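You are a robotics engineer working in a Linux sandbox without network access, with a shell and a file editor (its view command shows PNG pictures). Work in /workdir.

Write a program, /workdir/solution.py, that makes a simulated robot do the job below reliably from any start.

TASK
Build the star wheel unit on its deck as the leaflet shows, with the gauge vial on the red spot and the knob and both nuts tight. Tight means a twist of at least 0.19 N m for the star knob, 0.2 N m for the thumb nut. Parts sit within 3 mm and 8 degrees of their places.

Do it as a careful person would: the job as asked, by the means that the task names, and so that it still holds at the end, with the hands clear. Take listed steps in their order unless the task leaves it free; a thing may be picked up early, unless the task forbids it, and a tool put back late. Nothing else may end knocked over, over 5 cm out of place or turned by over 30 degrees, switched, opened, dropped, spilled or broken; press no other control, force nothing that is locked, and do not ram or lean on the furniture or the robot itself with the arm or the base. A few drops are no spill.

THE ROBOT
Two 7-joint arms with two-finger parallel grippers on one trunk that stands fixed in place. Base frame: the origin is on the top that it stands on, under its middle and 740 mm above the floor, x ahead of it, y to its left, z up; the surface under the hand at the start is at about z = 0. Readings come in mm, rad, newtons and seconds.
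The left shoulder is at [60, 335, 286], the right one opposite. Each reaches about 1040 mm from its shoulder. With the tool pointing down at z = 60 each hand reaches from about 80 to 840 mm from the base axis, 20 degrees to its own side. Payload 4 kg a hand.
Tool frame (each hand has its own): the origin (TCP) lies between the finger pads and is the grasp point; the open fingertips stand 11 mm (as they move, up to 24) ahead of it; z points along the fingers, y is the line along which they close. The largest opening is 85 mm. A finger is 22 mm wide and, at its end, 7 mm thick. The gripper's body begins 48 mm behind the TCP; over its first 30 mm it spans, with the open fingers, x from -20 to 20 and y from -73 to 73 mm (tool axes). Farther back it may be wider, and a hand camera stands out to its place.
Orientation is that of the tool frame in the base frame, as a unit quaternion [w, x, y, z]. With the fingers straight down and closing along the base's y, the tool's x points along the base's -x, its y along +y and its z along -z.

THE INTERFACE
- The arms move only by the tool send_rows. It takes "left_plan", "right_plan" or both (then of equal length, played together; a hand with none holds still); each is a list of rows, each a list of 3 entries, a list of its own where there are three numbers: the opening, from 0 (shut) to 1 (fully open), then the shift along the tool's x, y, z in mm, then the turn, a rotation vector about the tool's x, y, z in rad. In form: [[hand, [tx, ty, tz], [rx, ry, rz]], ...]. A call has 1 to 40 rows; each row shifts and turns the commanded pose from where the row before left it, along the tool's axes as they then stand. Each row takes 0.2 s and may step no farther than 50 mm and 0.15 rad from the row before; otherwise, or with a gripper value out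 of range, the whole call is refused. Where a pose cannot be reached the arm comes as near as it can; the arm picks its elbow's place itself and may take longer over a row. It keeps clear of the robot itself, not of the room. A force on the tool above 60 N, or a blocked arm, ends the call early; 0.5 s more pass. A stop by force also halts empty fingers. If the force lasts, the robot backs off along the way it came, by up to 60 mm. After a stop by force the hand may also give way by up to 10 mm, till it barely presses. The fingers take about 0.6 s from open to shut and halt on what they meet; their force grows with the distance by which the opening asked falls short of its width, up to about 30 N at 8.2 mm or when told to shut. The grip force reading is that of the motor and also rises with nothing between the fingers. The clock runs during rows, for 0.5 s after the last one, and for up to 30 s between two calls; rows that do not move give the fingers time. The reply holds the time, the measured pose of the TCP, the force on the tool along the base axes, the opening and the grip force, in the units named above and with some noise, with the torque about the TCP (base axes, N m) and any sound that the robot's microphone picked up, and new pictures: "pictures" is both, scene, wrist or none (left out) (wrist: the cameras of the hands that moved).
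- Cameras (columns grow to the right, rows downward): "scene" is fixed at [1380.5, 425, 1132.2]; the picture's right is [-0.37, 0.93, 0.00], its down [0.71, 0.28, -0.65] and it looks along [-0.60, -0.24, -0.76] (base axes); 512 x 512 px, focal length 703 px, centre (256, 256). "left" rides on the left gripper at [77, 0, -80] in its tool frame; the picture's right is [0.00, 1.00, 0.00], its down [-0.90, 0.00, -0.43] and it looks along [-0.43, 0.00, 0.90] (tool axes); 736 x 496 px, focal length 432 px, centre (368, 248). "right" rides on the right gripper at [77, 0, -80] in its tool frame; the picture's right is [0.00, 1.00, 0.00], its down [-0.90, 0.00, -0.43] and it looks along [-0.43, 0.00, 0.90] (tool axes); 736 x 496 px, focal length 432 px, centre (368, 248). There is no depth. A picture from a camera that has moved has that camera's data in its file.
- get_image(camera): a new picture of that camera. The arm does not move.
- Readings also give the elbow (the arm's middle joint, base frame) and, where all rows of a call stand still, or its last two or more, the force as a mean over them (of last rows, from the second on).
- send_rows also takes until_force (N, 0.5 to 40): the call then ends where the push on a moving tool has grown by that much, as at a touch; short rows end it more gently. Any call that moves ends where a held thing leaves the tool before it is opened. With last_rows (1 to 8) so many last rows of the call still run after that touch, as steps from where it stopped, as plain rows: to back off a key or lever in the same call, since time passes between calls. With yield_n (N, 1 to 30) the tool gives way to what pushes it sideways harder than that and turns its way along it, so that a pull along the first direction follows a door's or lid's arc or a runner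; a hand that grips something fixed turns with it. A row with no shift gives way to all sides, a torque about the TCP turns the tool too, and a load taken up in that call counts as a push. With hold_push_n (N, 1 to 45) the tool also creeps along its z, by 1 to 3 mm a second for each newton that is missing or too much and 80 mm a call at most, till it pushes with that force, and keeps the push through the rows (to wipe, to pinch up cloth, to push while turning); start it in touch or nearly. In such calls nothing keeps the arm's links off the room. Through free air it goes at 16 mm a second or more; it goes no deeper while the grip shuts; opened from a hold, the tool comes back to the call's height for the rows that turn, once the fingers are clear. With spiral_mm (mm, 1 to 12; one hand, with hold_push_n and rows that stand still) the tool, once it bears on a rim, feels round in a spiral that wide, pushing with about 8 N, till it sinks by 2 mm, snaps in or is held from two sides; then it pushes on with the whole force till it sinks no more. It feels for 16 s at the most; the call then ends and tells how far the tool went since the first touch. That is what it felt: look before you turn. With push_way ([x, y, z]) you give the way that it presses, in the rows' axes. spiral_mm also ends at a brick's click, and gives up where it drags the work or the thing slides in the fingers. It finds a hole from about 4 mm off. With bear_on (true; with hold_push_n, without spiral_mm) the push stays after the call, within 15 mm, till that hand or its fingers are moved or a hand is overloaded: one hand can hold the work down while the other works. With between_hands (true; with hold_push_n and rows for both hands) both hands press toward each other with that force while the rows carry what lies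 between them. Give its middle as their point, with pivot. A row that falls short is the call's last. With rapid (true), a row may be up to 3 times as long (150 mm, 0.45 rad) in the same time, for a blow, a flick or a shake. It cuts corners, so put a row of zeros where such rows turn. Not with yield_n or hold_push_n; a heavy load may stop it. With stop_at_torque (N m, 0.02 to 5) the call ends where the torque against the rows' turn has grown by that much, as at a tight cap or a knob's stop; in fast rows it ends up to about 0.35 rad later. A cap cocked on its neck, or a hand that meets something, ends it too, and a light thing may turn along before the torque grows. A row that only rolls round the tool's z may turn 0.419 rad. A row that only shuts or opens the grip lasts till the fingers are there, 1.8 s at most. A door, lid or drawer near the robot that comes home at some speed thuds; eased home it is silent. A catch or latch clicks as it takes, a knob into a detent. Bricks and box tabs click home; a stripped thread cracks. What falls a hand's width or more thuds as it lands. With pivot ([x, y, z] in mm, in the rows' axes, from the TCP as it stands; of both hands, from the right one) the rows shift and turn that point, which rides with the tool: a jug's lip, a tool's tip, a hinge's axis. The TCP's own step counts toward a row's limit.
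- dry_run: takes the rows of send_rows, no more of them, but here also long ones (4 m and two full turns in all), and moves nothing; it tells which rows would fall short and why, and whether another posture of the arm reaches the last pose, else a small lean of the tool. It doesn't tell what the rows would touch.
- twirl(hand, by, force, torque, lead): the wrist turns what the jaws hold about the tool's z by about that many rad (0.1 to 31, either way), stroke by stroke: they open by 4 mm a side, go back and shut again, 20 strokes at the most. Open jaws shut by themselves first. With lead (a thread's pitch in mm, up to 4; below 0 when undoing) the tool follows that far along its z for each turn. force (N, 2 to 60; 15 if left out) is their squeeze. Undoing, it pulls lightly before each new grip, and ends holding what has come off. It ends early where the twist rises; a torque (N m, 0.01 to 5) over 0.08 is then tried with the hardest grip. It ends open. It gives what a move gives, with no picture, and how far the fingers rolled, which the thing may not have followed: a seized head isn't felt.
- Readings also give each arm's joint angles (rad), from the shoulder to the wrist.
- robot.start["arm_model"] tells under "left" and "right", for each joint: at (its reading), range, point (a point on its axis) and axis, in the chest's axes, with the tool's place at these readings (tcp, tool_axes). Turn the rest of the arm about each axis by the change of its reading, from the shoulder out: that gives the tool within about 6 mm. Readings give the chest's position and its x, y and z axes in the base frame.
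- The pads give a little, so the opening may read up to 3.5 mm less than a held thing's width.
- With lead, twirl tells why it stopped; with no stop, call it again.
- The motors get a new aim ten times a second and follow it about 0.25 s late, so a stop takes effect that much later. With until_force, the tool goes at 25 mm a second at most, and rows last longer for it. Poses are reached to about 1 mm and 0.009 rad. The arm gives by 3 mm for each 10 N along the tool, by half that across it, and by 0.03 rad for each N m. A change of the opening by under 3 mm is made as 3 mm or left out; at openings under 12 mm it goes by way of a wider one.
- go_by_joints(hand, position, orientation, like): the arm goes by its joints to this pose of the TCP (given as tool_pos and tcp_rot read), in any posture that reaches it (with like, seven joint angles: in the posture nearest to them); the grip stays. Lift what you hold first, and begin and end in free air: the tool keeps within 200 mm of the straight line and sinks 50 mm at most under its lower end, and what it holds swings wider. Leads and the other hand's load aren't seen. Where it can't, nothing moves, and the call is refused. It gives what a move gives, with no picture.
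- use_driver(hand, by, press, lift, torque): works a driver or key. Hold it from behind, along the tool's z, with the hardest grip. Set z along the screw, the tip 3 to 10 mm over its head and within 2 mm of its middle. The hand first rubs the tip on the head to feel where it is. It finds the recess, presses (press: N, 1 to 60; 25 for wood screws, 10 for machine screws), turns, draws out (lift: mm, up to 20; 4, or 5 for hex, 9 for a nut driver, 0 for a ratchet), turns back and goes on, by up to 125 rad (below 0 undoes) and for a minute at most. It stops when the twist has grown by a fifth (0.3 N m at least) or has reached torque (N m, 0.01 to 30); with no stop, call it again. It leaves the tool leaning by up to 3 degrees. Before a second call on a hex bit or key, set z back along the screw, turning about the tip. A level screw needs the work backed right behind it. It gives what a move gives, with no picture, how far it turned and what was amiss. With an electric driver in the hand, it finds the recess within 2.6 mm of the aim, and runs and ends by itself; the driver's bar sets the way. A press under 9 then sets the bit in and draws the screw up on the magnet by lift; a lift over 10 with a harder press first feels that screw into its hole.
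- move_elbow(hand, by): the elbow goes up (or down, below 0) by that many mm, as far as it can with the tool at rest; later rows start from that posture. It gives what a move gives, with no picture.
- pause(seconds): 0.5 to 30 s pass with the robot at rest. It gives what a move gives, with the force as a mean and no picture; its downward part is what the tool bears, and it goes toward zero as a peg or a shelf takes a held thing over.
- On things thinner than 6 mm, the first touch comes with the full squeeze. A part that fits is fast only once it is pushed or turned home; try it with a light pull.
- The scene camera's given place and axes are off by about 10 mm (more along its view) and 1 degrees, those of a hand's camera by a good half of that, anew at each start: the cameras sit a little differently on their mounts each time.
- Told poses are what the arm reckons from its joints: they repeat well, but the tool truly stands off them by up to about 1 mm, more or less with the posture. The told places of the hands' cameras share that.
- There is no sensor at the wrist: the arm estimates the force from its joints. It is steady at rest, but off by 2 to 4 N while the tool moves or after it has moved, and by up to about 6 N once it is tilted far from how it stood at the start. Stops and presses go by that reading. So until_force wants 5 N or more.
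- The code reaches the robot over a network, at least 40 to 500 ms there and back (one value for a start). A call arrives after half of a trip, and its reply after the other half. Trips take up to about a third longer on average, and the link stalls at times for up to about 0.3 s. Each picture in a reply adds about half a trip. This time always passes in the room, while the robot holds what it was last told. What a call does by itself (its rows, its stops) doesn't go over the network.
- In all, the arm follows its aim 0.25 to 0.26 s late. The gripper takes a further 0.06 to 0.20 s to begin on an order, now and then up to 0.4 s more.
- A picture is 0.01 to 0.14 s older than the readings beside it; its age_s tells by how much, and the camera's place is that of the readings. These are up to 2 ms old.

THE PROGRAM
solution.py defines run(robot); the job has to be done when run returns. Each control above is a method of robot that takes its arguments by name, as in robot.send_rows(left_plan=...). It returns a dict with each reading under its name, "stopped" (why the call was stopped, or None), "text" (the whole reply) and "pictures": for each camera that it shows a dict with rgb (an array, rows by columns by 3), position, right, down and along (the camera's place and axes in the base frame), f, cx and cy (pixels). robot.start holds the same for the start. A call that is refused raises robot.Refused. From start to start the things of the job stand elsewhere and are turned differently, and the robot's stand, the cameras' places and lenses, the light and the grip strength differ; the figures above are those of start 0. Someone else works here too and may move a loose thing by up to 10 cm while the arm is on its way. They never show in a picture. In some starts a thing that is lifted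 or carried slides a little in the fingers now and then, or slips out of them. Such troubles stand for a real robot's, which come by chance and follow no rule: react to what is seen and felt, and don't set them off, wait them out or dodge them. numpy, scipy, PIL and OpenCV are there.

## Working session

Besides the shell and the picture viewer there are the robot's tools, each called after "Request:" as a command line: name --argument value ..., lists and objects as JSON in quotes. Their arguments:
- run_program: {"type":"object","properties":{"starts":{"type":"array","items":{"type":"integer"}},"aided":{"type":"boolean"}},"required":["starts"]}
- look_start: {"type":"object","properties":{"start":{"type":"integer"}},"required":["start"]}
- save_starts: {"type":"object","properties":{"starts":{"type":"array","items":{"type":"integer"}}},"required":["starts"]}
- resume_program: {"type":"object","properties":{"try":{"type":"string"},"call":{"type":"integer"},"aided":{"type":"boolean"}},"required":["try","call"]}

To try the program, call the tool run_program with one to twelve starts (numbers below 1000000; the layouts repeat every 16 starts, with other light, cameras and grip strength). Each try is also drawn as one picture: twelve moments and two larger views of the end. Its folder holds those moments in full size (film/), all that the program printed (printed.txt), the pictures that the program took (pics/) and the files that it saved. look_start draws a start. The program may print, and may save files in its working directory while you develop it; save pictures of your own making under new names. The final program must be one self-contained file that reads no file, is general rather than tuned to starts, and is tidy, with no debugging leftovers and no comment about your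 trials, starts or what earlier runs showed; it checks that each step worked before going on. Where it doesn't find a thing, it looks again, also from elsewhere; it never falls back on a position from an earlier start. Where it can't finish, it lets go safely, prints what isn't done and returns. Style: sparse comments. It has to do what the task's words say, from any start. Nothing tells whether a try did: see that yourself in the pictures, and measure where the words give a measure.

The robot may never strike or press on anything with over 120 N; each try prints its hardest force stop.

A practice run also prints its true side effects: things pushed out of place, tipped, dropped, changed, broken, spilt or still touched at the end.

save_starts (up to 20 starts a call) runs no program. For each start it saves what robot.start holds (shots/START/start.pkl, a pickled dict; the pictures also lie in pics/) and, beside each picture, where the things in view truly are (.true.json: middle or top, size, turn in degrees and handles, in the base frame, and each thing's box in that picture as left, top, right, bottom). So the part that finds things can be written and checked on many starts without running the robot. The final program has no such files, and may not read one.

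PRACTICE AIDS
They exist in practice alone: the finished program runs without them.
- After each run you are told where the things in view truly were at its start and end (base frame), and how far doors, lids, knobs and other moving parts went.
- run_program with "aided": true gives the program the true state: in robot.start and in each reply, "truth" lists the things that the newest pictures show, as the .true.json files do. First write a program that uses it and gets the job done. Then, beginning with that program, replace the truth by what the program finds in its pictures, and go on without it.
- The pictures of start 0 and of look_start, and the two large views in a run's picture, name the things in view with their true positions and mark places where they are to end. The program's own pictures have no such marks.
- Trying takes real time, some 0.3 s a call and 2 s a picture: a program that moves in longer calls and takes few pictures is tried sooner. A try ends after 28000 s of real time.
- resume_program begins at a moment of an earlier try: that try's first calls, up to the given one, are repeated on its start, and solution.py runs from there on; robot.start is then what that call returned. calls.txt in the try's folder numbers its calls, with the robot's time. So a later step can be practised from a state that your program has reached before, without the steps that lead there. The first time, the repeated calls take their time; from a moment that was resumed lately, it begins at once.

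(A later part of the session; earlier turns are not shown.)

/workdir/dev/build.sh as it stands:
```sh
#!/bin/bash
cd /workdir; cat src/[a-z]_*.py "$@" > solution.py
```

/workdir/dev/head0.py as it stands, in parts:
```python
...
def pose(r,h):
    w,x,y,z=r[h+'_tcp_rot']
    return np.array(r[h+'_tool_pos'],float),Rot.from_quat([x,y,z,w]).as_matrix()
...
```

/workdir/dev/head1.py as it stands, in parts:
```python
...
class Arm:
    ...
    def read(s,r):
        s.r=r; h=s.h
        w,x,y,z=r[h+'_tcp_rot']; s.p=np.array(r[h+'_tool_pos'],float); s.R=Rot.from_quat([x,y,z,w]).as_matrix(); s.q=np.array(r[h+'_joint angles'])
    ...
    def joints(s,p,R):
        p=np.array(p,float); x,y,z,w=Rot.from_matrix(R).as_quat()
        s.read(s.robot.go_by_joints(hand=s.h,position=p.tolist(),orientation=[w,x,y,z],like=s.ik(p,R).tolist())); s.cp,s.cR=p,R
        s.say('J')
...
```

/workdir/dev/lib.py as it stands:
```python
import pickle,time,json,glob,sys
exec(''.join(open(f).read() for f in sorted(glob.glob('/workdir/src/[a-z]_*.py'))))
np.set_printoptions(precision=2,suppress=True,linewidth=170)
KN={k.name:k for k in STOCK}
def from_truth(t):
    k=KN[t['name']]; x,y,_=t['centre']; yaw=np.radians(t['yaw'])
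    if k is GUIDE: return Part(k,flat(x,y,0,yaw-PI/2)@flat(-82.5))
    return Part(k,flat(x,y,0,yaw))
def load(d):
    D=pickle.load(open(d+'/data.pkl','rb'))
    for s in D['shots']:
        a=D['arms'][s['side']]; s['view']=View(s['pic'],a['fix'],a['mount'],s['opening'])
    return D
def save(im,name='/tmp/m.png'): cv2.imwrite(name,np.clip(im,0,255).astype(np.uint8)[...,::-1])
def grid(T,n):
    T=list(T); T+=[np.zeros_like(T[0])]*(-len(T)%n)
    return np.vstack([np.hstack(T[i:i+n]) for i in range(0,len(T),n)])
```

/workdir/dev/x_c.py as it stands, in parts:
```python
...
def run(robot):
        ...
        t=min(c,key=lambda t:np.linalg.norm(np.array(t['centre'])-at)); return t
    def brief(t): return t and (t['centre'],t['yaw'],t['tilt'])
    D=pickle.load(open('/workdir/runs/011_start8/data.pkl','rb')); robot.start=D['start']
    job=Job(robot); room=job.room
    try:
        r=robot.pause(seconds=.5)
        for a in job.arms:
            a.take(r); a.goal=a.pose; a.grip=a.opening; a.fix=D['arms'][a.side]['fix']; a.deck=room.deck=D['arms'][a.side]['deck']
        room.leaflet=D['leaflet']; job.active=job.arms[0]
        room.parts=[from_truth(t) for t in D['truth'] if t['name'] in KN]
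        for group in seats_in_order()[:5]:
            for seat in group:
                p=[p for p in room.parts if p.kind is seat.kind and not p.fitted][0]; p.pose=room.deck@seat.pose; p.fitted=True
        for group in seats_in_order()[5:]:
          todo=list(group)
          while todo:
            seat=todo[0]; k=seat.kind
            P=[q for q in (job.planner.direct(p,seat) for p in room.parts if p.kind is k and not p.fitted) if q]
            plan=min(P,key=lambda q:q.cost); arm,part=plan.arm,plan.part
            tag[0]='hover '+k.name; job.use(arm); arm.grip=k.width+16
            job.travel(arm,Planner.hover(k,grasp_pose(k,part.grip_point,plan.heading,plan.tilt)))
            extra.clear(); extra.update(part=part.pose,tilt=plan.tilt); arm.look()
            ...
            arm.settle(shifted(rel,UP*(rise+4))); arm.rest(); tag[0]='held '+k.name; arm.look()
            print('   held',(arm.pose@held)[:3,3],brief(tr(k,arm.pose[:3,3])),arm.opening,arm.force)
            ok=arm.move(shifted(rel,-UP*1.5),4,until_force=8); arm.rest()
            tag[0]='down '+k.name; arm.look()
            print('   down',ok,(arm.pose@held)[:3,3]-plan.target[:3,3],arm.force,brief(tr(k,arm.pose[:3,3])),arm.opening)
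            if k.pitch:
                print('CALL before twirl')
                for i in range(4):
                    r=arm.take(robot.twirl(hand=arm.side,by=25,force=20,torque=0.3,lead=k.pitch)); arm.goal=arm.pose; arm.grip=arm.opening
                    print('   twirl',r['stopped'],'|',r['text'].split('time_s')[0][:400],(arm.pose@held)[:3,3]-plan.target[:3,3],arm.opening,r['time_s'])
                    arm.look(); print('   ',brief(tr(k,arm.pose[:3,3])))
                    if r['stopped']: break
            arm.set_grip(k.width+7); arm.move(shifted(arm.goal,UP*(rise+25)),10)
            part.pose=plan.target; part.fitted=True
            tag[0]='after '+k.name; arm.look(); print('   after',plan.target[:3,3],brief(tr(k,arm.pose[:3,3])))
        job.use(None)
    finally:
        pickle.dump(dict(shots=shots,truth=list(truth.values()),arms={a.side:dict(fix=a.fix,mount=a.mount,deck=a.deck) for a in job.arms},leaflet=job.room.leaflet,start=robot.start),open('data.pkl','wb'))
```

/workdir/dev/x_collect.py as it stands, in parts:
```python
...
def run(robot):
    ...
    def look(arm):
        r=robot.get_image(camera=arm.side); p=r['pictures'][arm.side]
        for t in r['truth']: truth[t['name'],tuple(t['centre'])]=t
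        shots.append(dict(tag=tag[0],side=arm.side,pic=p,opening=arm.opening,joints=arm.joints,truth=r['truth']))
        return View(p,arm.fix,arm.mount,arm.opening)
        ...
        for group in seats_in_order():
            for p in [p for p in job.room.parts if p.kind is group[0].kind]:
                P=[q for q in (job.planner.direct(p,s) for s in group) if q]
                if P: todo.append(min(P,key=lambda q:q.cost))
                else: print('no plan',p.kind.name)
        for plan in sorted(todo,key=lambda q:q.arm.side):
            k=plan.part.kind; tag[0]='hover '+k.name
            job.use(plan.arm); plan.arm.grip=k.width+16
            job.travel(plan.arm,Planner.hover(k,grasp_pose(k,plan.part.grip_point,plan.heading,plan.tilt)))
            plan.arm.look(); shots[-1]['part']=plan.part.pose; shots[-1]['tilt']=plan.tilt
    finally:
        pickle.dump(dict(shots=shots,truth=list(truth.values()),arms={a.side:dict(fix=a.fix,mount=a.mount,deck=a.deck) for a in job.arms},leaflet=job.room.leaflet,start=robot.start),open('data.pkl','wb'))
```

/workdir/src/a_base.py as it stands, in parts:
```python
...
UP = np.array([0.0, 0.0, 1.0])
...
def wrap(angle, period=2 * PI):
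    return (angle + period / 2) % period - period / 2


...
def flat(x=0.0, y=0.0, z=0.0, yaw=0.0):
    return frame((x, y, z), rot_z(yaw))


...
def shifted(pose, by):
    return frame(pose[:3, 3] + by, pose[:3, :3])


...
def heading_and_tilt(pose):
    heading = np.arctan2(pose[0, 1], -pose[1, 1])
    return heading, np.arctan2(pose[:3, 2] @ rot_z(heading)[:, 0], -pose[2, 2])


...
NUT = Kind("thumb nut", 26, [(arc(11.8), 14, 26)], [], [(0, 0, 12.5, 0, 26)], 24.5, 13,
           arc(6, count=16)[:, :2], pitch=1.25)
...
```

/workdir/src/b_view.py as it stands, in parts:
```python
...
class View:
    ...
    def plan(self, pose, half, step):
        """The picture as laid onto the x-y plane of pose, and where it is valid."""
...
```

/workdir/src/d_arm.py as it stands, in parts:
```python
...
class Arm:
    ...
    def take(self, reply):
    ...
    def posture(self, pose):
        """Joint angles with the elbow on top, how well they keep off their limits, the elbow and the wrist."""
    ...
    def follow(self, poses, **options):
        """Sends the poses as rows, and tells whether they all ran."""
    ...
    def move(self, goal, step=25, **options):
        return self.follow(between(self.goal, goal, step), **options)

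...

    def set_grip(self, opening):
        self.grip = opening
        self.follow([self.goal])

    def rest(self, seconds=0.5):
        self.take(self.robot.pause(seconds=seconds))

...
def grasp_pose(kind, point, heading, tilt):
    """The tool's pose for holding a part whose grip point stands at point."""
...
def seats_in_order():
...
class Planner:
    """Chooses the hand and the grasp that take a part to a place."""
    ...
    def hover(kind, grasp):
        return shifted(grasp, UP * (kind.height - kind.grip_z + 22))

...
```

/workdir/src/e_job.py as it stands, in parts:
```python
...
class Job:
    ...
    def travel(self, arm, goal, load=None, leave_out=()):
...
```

Request:
resume_program --try "011_start8" --call 206 --aided true

```text
start 8: the program crashed; ended at 785 s after 87 calls; force stops 0; side effects: none; picture: runs/012_start8/film.png
truly, at the start (base frame, mm): bronze collar middle [489.0, -21.0, 5.0], turned 163.0 degrees; white star wheel middle [215.0, 317.0, 11.0], turned 121.0 degrees; black spacer middle [370.0, -334.0, 7.0], turned -146.0 degrees; blue star wheel middle [412.0, 277.0, 11.0], turned 93.0 degrees; curved guide middle [236.0, -259.0, 6.0], turned 88.0 degrees; red gauge vial middle [404.0, 466.0, 39.0], turned 75.0 degrees; clamp disc middle [446.0, -138.0, 5.0], turned 4.0 degrees; steel sleeve middle [224.0, -120.0, 11.0], turned -179.0 degrees; steel sleeve middle [307.0, -139.0, 11.0], turned 16.0 degrees; star knob middle [450.0, -270.0, 14.0], turned -117.0 degrees; thumb nut middle [366.0, -188.0, 13.0], turned 116.0 degrees; thumb nut middle [572.0, -282.0, 13.0], turned -104.0 degrees; leaflet middle [639.0, 50.0, 133.0], turned -90.0 degrees
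truly, at the end (base frame, mm): white star wheel middle [350.0, 50.0, 33.0], turned 90.0 degrees; blue star wheel middle [350.0, 50.0, 69.0], turned 90.0 degrees; curved guide middle [268.0, 50.0, 40.0], turned -90.0 degrees; clamp disc middle [446.0, -138.0, 5.0], turned 4.0 degrees; star knob middle [450.0, -270.0, 14.0], turned -117.0 degrees; thumb nut middle [275.0, -22.0, 59.0], turned -75.0 degrees; thumb nut middle [275.0, 122.0, 59.0], turned -68.0 degrees; leaflet middle [639.0, 50.0, 133.0], turned -90.0 degrees
curved guide left tilt 0 ok True open 40.9 f [-1.58  0.46  1.48] astray 33 t 338.1
   held [349.2   49.42  61.58] ([267.0, 50.0, 67.0], -90.0, 0) 40.3 [-1.22  1.17 -1.21]
   down True [ 0.58 -0.13  0.66] [-0.66  1.26  3.52] ([268.0, 50.0, 40.0], -90.0, 0) 40.3
   after [349.58  49.06  33.8 ] ([268.0, 50.0, 40.0], -90.0, 2)
thumb nut left tilt 0 ok True open 24.9 f [-1.79 -0.52 -0.2 ] astray 26 t 375.8
   held [275.   -23.41  61.1 ] ([275.0, -24.0, 74.0], 115.0, 0) 24.9 [-0.57  0.32 -1.58]
   down False [ 0.22 -0.01 10.8 ] [-0.88  1.25 -1.82] ([275.0, -23.0, 70.0], 115.0, 0) 24.9
CALL before twirl
   twirl None |  [0.37 1.15 4.71] 37.1 450.0
    ([275.0, -22.0, 64.0], -97.0, 0)
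   twirl None |  [0.61 0.52 2.11] 37.1 522.2
    ([275.0, -22.0, 61.0], 80.0, 0)
   twirl the twist at the wrist rose to the torque asked for |  [-0.24  0.57  0.7 ] 37.1 575.0
    ([275.0, -22.0, 59.0], -75.0, 0)
   after [274.79 -23.2   45.8 ] ([275.0, -22.0, 59.0], -75.0, 0)
thumb nut right tilt 0 ok True open 24.4 f [-0.6  -0.42  1.32] astray 11 t 593.1
   held [275.04 122.29  62.3 ] ([275.0, 122.0, 75.0], -49.0, 0) 24.4 [-0.84  0.49 -0.11]
   down False [ 0.19 -0.27  7.13] [-1.72 -0.64  1.26] ([275.0, 122.0, 66.0], -49.0, 0) 24.4
CALL before twirl
   twirl None |  [ 0.1  -0.47  4.83] 37.1 670.7
    ([275.0, 122.0, 63.0], 113.0, 0)
   twirl None |  [ 0.04 -0.18  3.33] 36.0 742.1
    ([275.0, 122.0, 60.0], -66.0, 0)
   twirl the twist at the wrist rose to the torque asked for |  [ 0.42 -0.92  1.53] 36.0 781.5
    ([275.0, 122.0, 59.0], -68.0, 0)
   after [275.19 122.59  46.37] ([275.0, 122.0, 59.0], -68.0, 0)
Traceback (most recent call last):
  File "solution.py", line 972, in run
    tag[0]='hover '+k.name; job.use(arm); arm.grip=k.width+16
                            ~~~~~~~^^^^^
  File "solution.py", line 865, in use
    self.park(self.active)
    ~~~~~~~~~^^^^^^^^^^^^^
  File "solution.py", line 869, in park
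    self.travel(arm, arm.parking)
    ~~~~~~~~~~~^^^^^^^^^^^^^^^^^^
  File "solution.py", line 853, in travel
    raise Trouble("no clear way for the %s hand" % arm.side)
<run_path>.Trouble: no clear way for the right hand
```

```bash
cd /workdir; ls runs/012_start8; cat runs/012_start8/calls.txt | sed -n '25,60p' | tr '\n' ';'; cat > dev/t3.py <<'E'
exec(open('/workdir/dev/lib.py').read())
D=load('/workdir/runs/012_start8')
S=D['shots']
print([(s['tag'],s['joints']) for s in S[-7:]])
save(grid([cv2.resize(np.asarray(s['pic']['rgb']),None,fx=.5,fy=.5,interpolation=cv2.INTER_AREA) for s in S[:13]+S[-2:]],5))
E
python3 dev/t3.py
```

```text
calls.txt
data.pkl
film
film.png
pics
printed.txt
solution.py
25 64.9 s send_rows;26 65.1 s get_image;27 68.5 s send_rows;28 68.7 s get_image;29 71.1 s send_rows;30 71.2 s get_image;31 74.6 s send_rows;32 74.8 s get_image;33 77.4 s send_rows;34 77.6 s get_image;35 81.3 s send_rows;36 81.4 s get_image;37 84.6 s send_rows;38 84.7 s get_image;39 88.1 s send_rows;40 88.2 s get_image;41 92.6 s send_rows;42 95.2 s send_rows;43 95.4 s get_image;44 98.6 s send_rows;45 98.7 s get_image;46 106.4 s send_rows;47 111.4 s send_rows;48 111.6 s get_image;49 112.5 s send_rows;50 113.4 s send_rows;51 114.2 s send_rows;52 115.1 s send_rows;53 117.1 s send_rows;54 118.0 s send_rows;55 118.8 s send_rows;56 120.4 s send_rows;57 120.5 s get_image;58 122.1 s send_rows;59 127.9 s send_rows;60 128.8 s send_rows;[('gripped thumb nut', array([ 0.08,  0.8 , -0.02,  1.6 ,  0.03,  0.74, -0.03])), ('held thumb nut', array([ 0.95,  0.7 , -0.28,  1.59,  0.23,  0.88, -0.27])), ('down thumb nut', array([ 0.96,  0.72, -0.27,  1.6 ,  0.23,  0.86, -0.27])), ('down thumb nut', array([ 1.55,  0.78,  0.72,  1.65, -0.62,  0.95, -3.05])), ('down thumb nut', array([ 1.58,  0.79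,  0.76,  1.66, -0.64,  0.95, -3.05])), ('down thumb nut', array([ 1.41,  0.72,  0.46,  1.65, -0.41,  0.85, -2.22])), ('after thumb nut', array([ 1.43,  0.67,  0.49,  1.61, -0.37,  0.94, -2.24]))]
```

View /tmp/m.png

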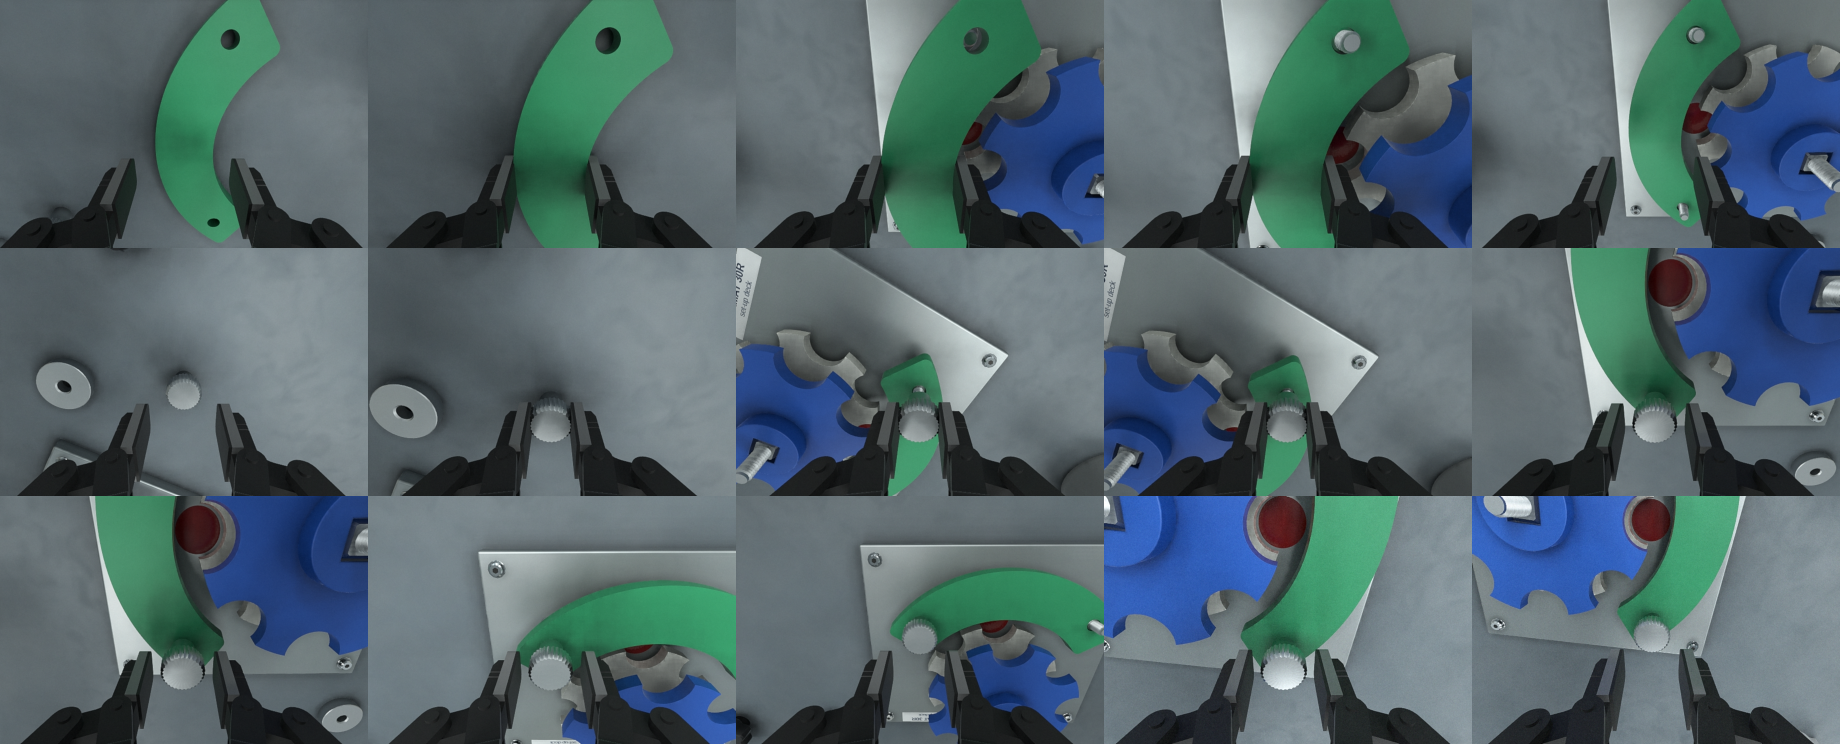

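```bash
cd /workdir; grep -n twirl runs/012_start8/calls.txt; tail -4 runs/012_start8/calls.txt
python3 - <<'E'
p='/workdir/src/d_arm.py'; s=open(p).read()
s=s.replace('''    def set_grip(self, opening):''','''    def unroll(self):
        """Rolls the tool back to the middle of its range."""
        guess = -1.3 * self.sign * self.joints[6]
        turn = guess + wrap(-self.sign * self.posture(self.pose)[0][6] - guess)
        return self.follow([self.goal @ flat(yaw=turn * k) for k in np.linspace(0, 1, int(abs(turn) / 0.3) + 2)[1:]])

    def set_grip(self, opening):''')
open(p,'w').write(s)
s=open('/workdir/dev/x_c.py').read()
s=s.replace("seats_in_order()[:5]","seats_in_order()[:7]").replace("seats_in_order()[5:]","seats_in_order()[7:]").replace("job.active=job.arms[0]","job.active=job.arms[1]")
s=s.replace('''        for group in seats_in_order()[7:]:''','''        def probe(arm,k,n):
            arm.unroll(); arm.set_grip(0); arm.rest(1); y0=heading_and_tilt(arm.pose)[0]
            for i in range(n):
                print('  probe turn %.3f'%wrap(y0-heading_and_tilt(arm.pose)[0]),'tq',arm.reply[arm.side+'_wrist_torque'],arm.force,arm.reply[arm.side+'_grasp_force'],[(t['yaw'],t['centre'][2]) for t in arm.reply.get('truth',[]) if t['name']==k.name and np.hypot(*(t['centre'][:2]-arm.pose[:2,3]))<9],[v for q,v in arm.reply.items() if 'sound' in q])
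                arm.follow([arm.goal@flat(yaw=.04 if i<6 else .1)]+[arm.goal@flat(yaw=.04 if i<6 else .1)]*3,pictures='wrist')
            arm.set_grip(k.width+12); arm.rest(1); print('  open tq',arm.reply[arm.side+'_wrist_torque'])
        arm=job.arms[1]; probe(arm,NUT,11); arm.move(shifted(arm.goal,UP*50)); arm.unroll()
        for group in seats_in_order()[7:]:''')
s=s.replace("r['text'].split('time_s')[0][:400]","{q:v for q,v in r.items() if not q.startswith(('left','right','chest','text','truth','pict','stopped'))},r[arm.side+'_wrist_torque']")
s=s.replace("            arm.set_grip(k.width+7); arm.move","            if k.pitch: probe(arm,k,11)\n            arm.set_grip(k.width+7); arm.move")
s=s.replace("by=25,force=20","by=31,force=20")
open('/workdir/dev/x_c.py','w').write(s)
E
dev/build.sh dev/x_c.py
```

```text
258:258 450.0 s twirl
260:260 522.2 s twirl
262:262 575.0 s twirl
285:285 670.7 s twirl
287:287 742.1 s twirl
289:289 781.5 s twirl
290 781.6 s get_image
291 782.8 s send_rows
292 784.2 s send_rows
293 784.4 s get_image
```

Request:
resume_program --try "012_start8" --call 290 --aided true

```text
start 8: the program ran to its end; ended at 1130 s after 125 calls; force stops 0; side effects: none; picture: runs/013_start8/film.png
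truly, at the start (base frame, mm): bronze collar middle [489.0, -21.0, 5.0], turned 163.0 degrees; white star wheel middle [215.0, 317.0, 11.0], turned 121.0 degrees; black spacer middle [370.0, -334.0, 7.0], turned -146.0 degrees; blue star wheel middle [412.0, 277.0, 11.0], turned 93.0 degrees; curved guide middle [236.0, -259.0, 6.0], turned 88.0 degrees; red gauge vial middle [404.0, 466.0, 39.0], turned 75.0 degrees; clamp disc middle [446.0, -138.0, 5.0], turned 4.0 degrees; steel sleeve middle [224.0, -120.0, 11.0], turned -179.0 degrees; steel sleeve middle [307.0, -139.0, 11.0], turned 16.0 degrees; star knob middle [450.0, -270.0, 14.0], turned -117.0 degrees; thumb nut middle [366.0, -188.0, 13.0], turned 116.0 degrees; thumb nut middle [572.0, -282.0, 13.0], turned -104.0 degrees; leaflet middle [639.0, 50.0, 133.0], turned -90.0 degrees
truly, at the end (base frame, mm): white star wheel middle [350.0, 50.0, 33.0], turned 90.0 degrees; blue star wheel middle [350.0, 50.0, 69.0], turned 90.0 degrees; curved guide middle [268.0, 50.0, 40.0], turned -90.0 degrees; red gauge vial middle [286.0, 50.0, 51.0], turned 8.0 degrees; clamp disc middle [350.0, 49.0, 85.0], turned 8.0 degrees; steel sleeve middle [275.0, 122.0, 23.0], turned -154.0 degrees; star knob middle [350.0, 50.0, 105.0], turned -69.0 degrees; thumb nut middle [275.0, -22.0, 59.0], turned -75.0 degrees; thumb nut middle [275.0, 122.0, 59.0], turned -77.0 degrees
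 0.19]
red gauge vial left tilt 0 ok True open 20.0 f [-0.17  0.27 -0.24] astray 12 t 832.6
   held [285.36  48.94  72.1 ] ([285.0, 49.0, 111.0], 8.0, 1) 20.0 [-0.94  0.92 -1.76]
   down True [-0.29  1.03  0.2 ] [-1.13  0.46  1.44] ([285.0, 50.0, 51.0], 9.0, 1) 20.0
   after [285.58  49.05  11.8 ] ([286.0, 50.0, 51.0], 8.0, 0)
clamp disc left tilt 0 ok True open 41.5 f [-1.03 -0.14 -1.4 ] astray 72 t 867.9
   held [349.27  49.3  103.9 ] ([350.0, 49.0, 109.0], 9.0, 0) 41.5 [-0.07 -0.14 -2.24]
   down True [-0.21  0.34  0.  ] [-0.31  2.43  2.37] ([350.0, 49.0, 85.0], 9.0, 0) 41.5
   after [349.58  49.06  79.8 ] ([350.0, 49.0, 85.0], 8.0, 0)
star knob right tilt 0 ok True open 45.5 f [-0.93  0.62 -0.72] astray 15 t 904.3
   held [349.5   50.73 103.8 ] ([349.0, 50.0, 118.0], -69.0, 1) 45.5 [0.5  0.48 0.41]
   down False [ 0.24 -0.27  9.13] [ 0.32 -1.61  1.32] ([350.0, 50.0, 114.0], -69.0, 0) 45.2
CALL before twirl
   twirl None | {'time_s': 983.9, 'fingers rolled': 16.406, 'strokes': 6} [-0.03, -0.02, 0.06] [-0.8  -0.72  5.73] 66.7 983.9
    ([350.0, 50.0, 110.0], 69.0, 0)
   twirl None | {'time_s': 1043.7, 'fingers rolled': 12.392, 'strokes': 5} [-0.02, -0.17, 0.19] [-1.28 -0.75  4.44] 66.7 1043.7
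    ([350.0, 50.0, 107.0], 78.0, 0)
   twirl the twist at the wrist rose to the torque asked for | {'time_s': 1097.4, 'fingers rolled': 8.744, 'strokes': 5} [0.08, 0.16, 0.15] [ 0.87 -1.18  3.73] 66.7 1097.4
    ([350.0, 50.0, 105.0], -65.0, 0)
  probe turn 0.000 tq [0.3, 0.13, 0.01] [-0.61 -1.92  3.27] 42.4 [(-65.0, 105.0)] []
  probe turn 0.026 tq [0.36, 0.16, 0.58] [-0.3  -2.8   2.78] 43.0 [(-66.0, 105.0)] []
  probe turn 0.066 tq [0.38, -0.13, 0.42] [-0.79 -3.16  2.71] 43.1 [(-69.0, 105.0)] []
  probe turn 0.090 tq [0.3, -0.24, 1.12] [ 0.78 -1.71  2.31] 42.5 [(-69.0, 105.0)] []
  probe turn 0.127 tq [0.28, -0.04, 1.03] [ 0.   -2.54  2.78] 41.4 [(-69.0, 105.0)] []
  probe turn 0.172 tq [0.23, -0.01, 0.8] [ 1.35 -1.56  1.01] 40.4 [(-69.0, 105.0)] []
  probe turn 0.220 tq [0.02, -0.05, 0.6] [ 0.51 -1.53 -0.25] 39.9 [(-69.0, 105.0)] []
  probe turn 0.304 tq [0.14, 0.15, 1.01] [ 0.76 -1.4  -0.16] 37.6 [(-69.0, 105.0)] []
  probe turn 0.399 tq [-0.1, 0.0, 1.55] [ 1.23 -0.16  0.4 ] 40.8 [(-69.0, 105.0)] []
  probe turn 0.502 tq [0.21, -0.01, 1.32] [ 1.1  -1.    0.24] 42.9 [(-69.0, 105.0)] []
  probe turn 0.610 tq [-0.02, -0.1, 1.22] [ 0.82 -0.7   0.65] 42.8 [(-69.0, 105.0)] []
  open tq [0.03, -0.1, 0.1]
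   after [349.99  50.34  90.37] ([350.0, 50.0, 105.0], -69.0, 0)
```

```bash
cd /workdir; head -13 runs/013_start8/printed.txt
```

```text
  probe turn 0.000 tq [-0.01, -0.33, 0.31] [-0.78  1.03 -0.73] 42.4 [(-68.0, 59.0)] []
  probe turn 0.038 tq [0.25, -0.01, 0.18] [-0.3   0.37 -0.74] 42.8 [(-70.0, 59.0)] []
  probe turn 0.075 tq [-0.15, -0.13, 0.46] [-0.81 -0.23  0.03] 42.8 [(-71.0, 59.0)] []
  probe turn 0.112 tq [0.33, 0.09, 0.31] [-0.62 -0.62 -0.3 ] 42.9 [(-73.0, 59.0)] []
  probe turn 0.151 tq [0.29, -0.19, 0.41] [-0.52 -1.42 -0.4 ] 42.8 [(-74.0, 59.0)] []
  probe turn 0.195 tq [0.4, -0.08, 0.2] [-1.   -0.63 -1.57] 42.9 [(-76.0, 59.0)] []
  probe turn 0.231 tq [0.04, -0.1, 0.16] [-0.67 -1.   -0.8 ] 42.4 [(-76.0, 59.0)] []
  probe turn 0.337 tq [-0.23, -0.04, 0.35] [ 0.06  0.28 -1.51] 43.0 [(-76.0, 59.0)] []
  probe turn 0.442 tq [-0.29, -0.08, 0.27] [ 0.06 -0.12 -2.11] 42.9 [(-76.0, 59.0)] []
  probe turn 0.539 tq [0.0, -0.18, 0.12] [-0.14 -0.97 -2.61] 43.0 [(-76.0, 59.0)] []
  probe turn 0.640 tq [0.21, 0.02, 0.14] [-0.51 -0.91 -2.73] 42.9 [(-76.0, 59.0)] []
  open tq [-0.17, -0.19, 0.19]
red gauge vial left tilt 0 ok True open 20.0 f [-0.17  0.27 -0.24] astray 12 t 832.6
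```

View /workdir/runs/013_start8/film.png

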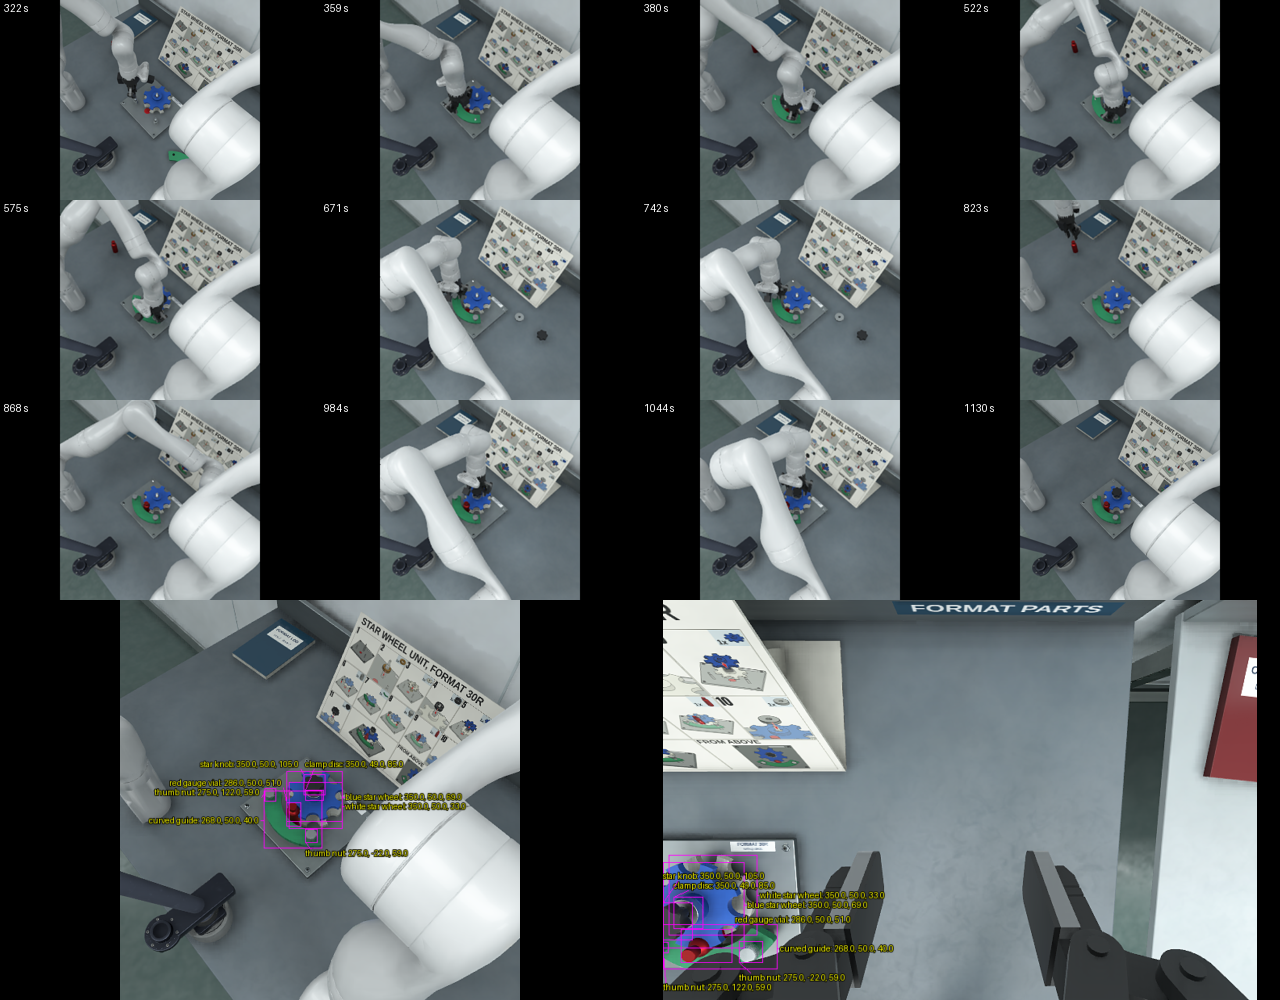

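```bash
cd /workdir; cat > dev/x_d.py <<'E'

import pickle
np.set_printoptions(precision=2,suppress=True,linewidth=170)
def run(robot):
    D=pickle.load(open('/workdir/runs/011_start8/data.pkl','rb')); robot.start=D['start']
    job=Job(robot); r=robot.pause(seconds=.5)
    for a in job.arms: a.take(r); a.goal=a.pose; a.grip=a.opening
    arm=job.arms[1]; arm.unroll(); base=arm.goal
    def yaw():
        r=robot.get_image(camera='right')
        return [(t['yaw'],t['centre']) for t in r['truth'] if t['name']==NUT.name and t['centre'][1]>100]
    def tq(n=8):
        T=[]
        for i in range(n): arm.rest(.5); T.append(arm.reply['right_wrist_torque'][2])
        return np.mean(T).round(3),np.std(T).round(3)
    print('rest',tq(),yaw(),list(arm.reply))
    for grip in (37,0):
      for lim in (.1,.2,.3,.4,.6):
        arm.set_grip(37); arm.follow([arm.goal]); arm.move(base@flat(yaw=-.3)); arm.set_grip(grip); t0=tq(4); y0=heading_and_tilt(arm.pose)[0]
        ok=arm.follow([arm.goal@flat(yaw=.02*k) for k in range(1,31)],stop_at_torque=lim); now=arm.reply['right_wrist_torque'][2]
        print(grip,lim,ok,'turn %.3f'%wrap(y0-heading_and_tilt(arm.pose)[0]),t0,now,tq(4),yaw() if grip==0 else '')
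    arm.set_grip(37); arm.move(base)
    for lim in (.4,.6):
        r=arm.take(robot.twirl(hand='right',by=2,force=60,torque=lim,lead=1.25)); arm.goal=arm.pose; arm.grip=arm.opening
        print(r['stopped'],r['fingers rolled'],r['strokes'],r['time_s'],yaw(),r['text'][-300:])
E
dev/build.sh dev/x_d.py
```

```text
(no output)
```

Request:
resume_program --try "012_start8" --call 290 --aided true

```text
start 8: the program ran to its end; ended at 1010 s after 152 calls; force stops 0; side effects: none; picture: runs/014_start8/film.png
truly, at the start (base frame, mm): bronze collar middle [489.0, -21.0, 5.0], turned 163.0 degrees; white star wheel middle [215.0, 317.0, 11.0], turned 121.0 degrees; black spacer middle [370.0, -334.0, 7.0], turned -146.0 degrees; blue star wheel middle [412.0, 277.0, 11.0], turned 93.0 degrees; curved guide middle [236.0, -259.0, 6.0], turned 88.0 degrees; red gauge vial middle [404.0, 466.0, 39.0], turned 75.0 degrees; clamp disc middle [446.0, -138.0, 5.0], turned 4.0 degrees; steel sleeve middle [224.0, -120.0, 11.0], turned -179.0 degrees; steel sleeve middle [307.0, -139.0, 11.0], turned 16.0 degrees; star knob middle [450.0, -270.0, 14.0], turned -117.0 degrees; thumb nut middle [366.0, -188.0, 13.0], turned 116.0 degrees; thumb nut middle [572.0, -282.0, 13.0], turned -104.0 degrees; leaflet middle [639.0, 50.0, 133.0], turned -90.0 degrees
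truly, at the end (base frame, mm): white star wheel middle [350.0, 50.0, 33.0], turned 90.0 degrees; blue star wheel middle [350.0, 50.0, 69.0], turned 90.0 degrees; curved guide middle [268.0, 50.0, 40.0], turned -90.0 degrees; red gauge vial middle [404.0, 466.0, 39.0], turned 75.0 degrees; clamp disc middle [446.0, -138.0, 5.0], turned 4.0 degrees; star knob middle [450.0, -270.0, 14.0], turned -117.0 degrees; thumb nut middle [275.0, -22.0, 59.0], turned -75.0 degrees; thumb nut middle [275.0, 122.0, 59.0], turned -78.0 degrees; leaflet middle [639.0, 50.0, 133.0], turned -90.0 degrees
rest (np.float64(0.14), np.float64(0.005)) [(-68.0, [275.0, 122.0, 59.0])] ['stopped', 'text', 'time_s', 'left_tool_pos', 'left_tcp_rot', 'left_ft_force', 'left_mean force', 'left_wrist_torque', 'left_opening', 'left_grasp_force', 'left_joint angles', 'left_elbow', 'right_tool_pos', 'right_tcp_rot', 'right_ft_force', 'right_mean force', 'right_wrist_torque', 'right_opening', 'right_grasp_force', 'right_joint angles', 'right_elbow', 'chest position', 'chest axes', 'truth', 'pictures']
37 0.1 True turn 0.601 (np.float64(0.185), np.float64(0.009)) 0.08 (np.float64(0.082), np.float64(0.008)) 
37 0.2 True turn 0.604 (np.float64(0.178), np.float64(0.011)) 0.16 (np.float64(0.162), np.float64(0.004)) 
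37 0.3 True turn 0.603 (np.float64(0.057), np.float64(0.004)) 0.1 (np.float64(0.103), np.float64(0.004)) 
37 0.4 True turn 0.596 (np.float64(0.065), np.float64(0.005)) 0.05 (np.float64(0.055), np.float64(0.005)) 
37 0.6 True turn 0.596 (np.float64(-0.068), np.float64(0.004)) 0.09 (np.float64(0.095), np.float64(0.005)) 
0 0.1 False turn 0.010 (np.float64(0.163), np.float64(0.149)) 0.08 (np.float64(0.05), np.float64(0.134)) [(-67.0, [275.0, 122.0, 59.0])]
0 0.2 False turn 0.064 (np.float64(-0.01), np.float64(0.094)) 0.17 (np.float64(0.048), np.float64(0.078)) [(-67.0, [275.0, 122.0, 59.0])]
0 0.3 False turn 0.217 (np.float64(0.053), np.float64(0.171)) 0.13 (np.float64(0.2), np.float64(0.078)) [(-68.0, [275.0, 122.0, 59.0])]
0 0.4 False turn 0.349 (np.float64(0.175), np.float64(0.09)) 0.25 (np.float64(0.388), np.float64(0.114)) [(-71.0, [275.0, 122.0, 59.0])]
0 0.6 False turn 0.447 (np.float64(0.2), np.float64(0.087)) 0.27 (np.float64(0.165), np.float64(0.084)) [(-75.0, [275.0, 122.0, 59.0])]
the twist at the wrist rose to the torque asked for 0.017 2 1000.1 [(-77.0, [275.0, 122.0, 59.0])] ight_joint angles: [0.955, 0.716, -0.271, 1.625, 0.241, 0.824, -0.353]
right_elbow: [223.0, -108.8, 604.2]
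chest position: [-0.0, -0.1, 285.6]
chest axes: [[1.0, 0.0, 0.0], [0.0, 1.0, 0.0], [0.0, 0.0, 1.0]]
fingers rolled: 0.017
strokes: 2
stopped: the twist at the wrist rose to the torque asked for
None 2.007 2 1010.0 [(-78.0, [275.0, 122.0, 59.0])] .02, -0.03, 0.17]
right_opening: 36.0
right_grasp_force: 0.0
right_joint angles: [1.316, 0.703, 0.311, 1.642, -0.278, 0.829, -1.916]
right_elbow: [134.9, -67.1, 606.0]
chest position: [-0.0, -0.1, 285.6]
chest axes: [[1.0, 0.0, 0.0], [0.0, 1.0, 0.0], [0.0, 0.0, 1.0]]
fingers rolled: 2.007
strokes: 2
```

```bash
cd /workdir; head -12 runs/014_start8/printed.txt | cut -c1-700
```

```text
rest (np.float64(0.14), np.float64(0.005)) [(-68.0, [275.0, 122.0, 59.0])] ['stopped', 'text', 'time_s', 'left_tool_pos', 'left_tcp_rot', 'left_ft_force', 'left_mean force', 'left_wrist_torque', 'left_opening', 'left_grasp_force', 'left_joint angles', 'left_elbow', 'right_tool_pos', 'right_tcp_rot', 'right_ft_force', 'right_mean force', 'right_wrist_torque', 'right_opening', 'right_grasp_force', 'right_joint angles', 'right_elbow', 'chest position', 'chest axes', 'truth', 'pictures']
37 0.1 True turn 0.601 (np.float64(0.185), np.float64(0.009)) 0.08 (np.float64(0.082), np.float64(0.008)) 
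37 0.2 True turn 0.604 (np.float64(0.178), np.float64(0.011)) 0.16 (np.float64(0.162), np.float64(0.004)) 
37 0.3 True turn 0.603 (np.float64(0.057), np.float64(0.004)) 0.1 (np.float64(0.103), np.float64(0.004)) 
37 0.4 True turn 0.596 (np.float64(0.065), np.float64(0.005)) 0.05 (np.float64(0.055), np.float64(0.005)) 
37 0.6 True turn 0.596 (np.float64(-0.068), np.float64(0.004)) 0.09 (np.float64(0.095), np.float64(0.005)) 
0 0.1 False turn 0.010 (np.float64(0.163), np.float64(0.149)) 0.08 (np.float64(0.05), np.float64(0.134)) [(-67.0, [275.0, 122.0, 59.0])]
0 0.2 False turn 0.064 (np.float64(-0.01), np.float64(0.094)) 0.17 (np.float64(0.048), np.float64(0.078)) [(-67.0, [275.0, 122.0, 59.0])]
0 0.3 False turn 0.217 (np.float64(0.053), np.float64(0.171)) 0.13 (np.float64(0.2), np.float64(0.078)) [(-68.0, [275.0, 122.0, 59.0])]
0 0.4 False turn 0.349 (np.float64(0.175), np.float64(0.09)) 0.25 (np.float64(0.388), np.float64(0.114)) [(-71.0, [275.0, 122.0, 59.0])]
0 0.6 False turn 0.447 (np.float64(0.2), np.float64(0.087)) 0.27 (np.float64(0.165), np.float64(0.084)) [(-75.0, [275.0, 122.0, 59.0])]
the twist at the wrist rose to the torque asked for 0.017 2 1000.1 [(-77.0, [275.0, 122.0, 59.0])] ight_joint angles: [0.955, 0.716, -0.271, 1.625, 0.241, 0.824, -0.353]
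```

```bash
cd /workdir; grep -h -B1 -A1 -E "LOST|MOVED" runs/011_start0/printed.txt | head -12 | cut -c1-150; python3 - <<'E'
p='/workdir/dev/x_collect.py'; s=open(p).read()
s=s.replace("""            job.travel(plan.arm,Planner.hover(k,grasp_pose(k,plan.part.grip_point,plan.heading,plan.tilt)))
""","""            try: job.travel(plan.arm,Planner.hover(k,grasp_pose(k,plan.part.grip_point,plan.heading,plan.tilt)))
            except Trouble as e: print(k.name,e,plan.arm.reply['stopped']); continue
""")
s=s.replace("for t in r['truth']: truth","for t in r['truth'] if tag[0] in('start','calib','survey') else []: truth")
open(p,'w').write(s)
E
dev/build.sh dev/x_collect.py
```

```text
white star wheel left tilt 0.7 ok True open 44.0 f [ 0.39  0.57 -1.12] astray 31 t 186.9
   LOST 0.0 [596.1  -4.2 146.3]
    ([906.0, 143.0, 11.0], -137.0, 0)
--
curved guide left tilt -0.26 ok False open 23.6 f [-1.25  1.84 11.46] astray 74 t 421.5
   LOST 0.0 [600.7  98.5  91.9]
    ([241.0, -171.0, 6.0], 32.0, 0)
curved guide left tilt -0.26 ok False open 23.6 f [-0.68 -0.02  8.31] astray 47 t 463.5
   LOST 0.0 [600.2 100.   93.5]
    ([234.0, -148.0, 6.0], 39.0, 0)
MOVED [ 196.79 -223.01    0.  ]
curved guide left tilt -0.26 ok False open 23.6 f [-0.85  3.07 12.52] astray 11 t 510.3
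```

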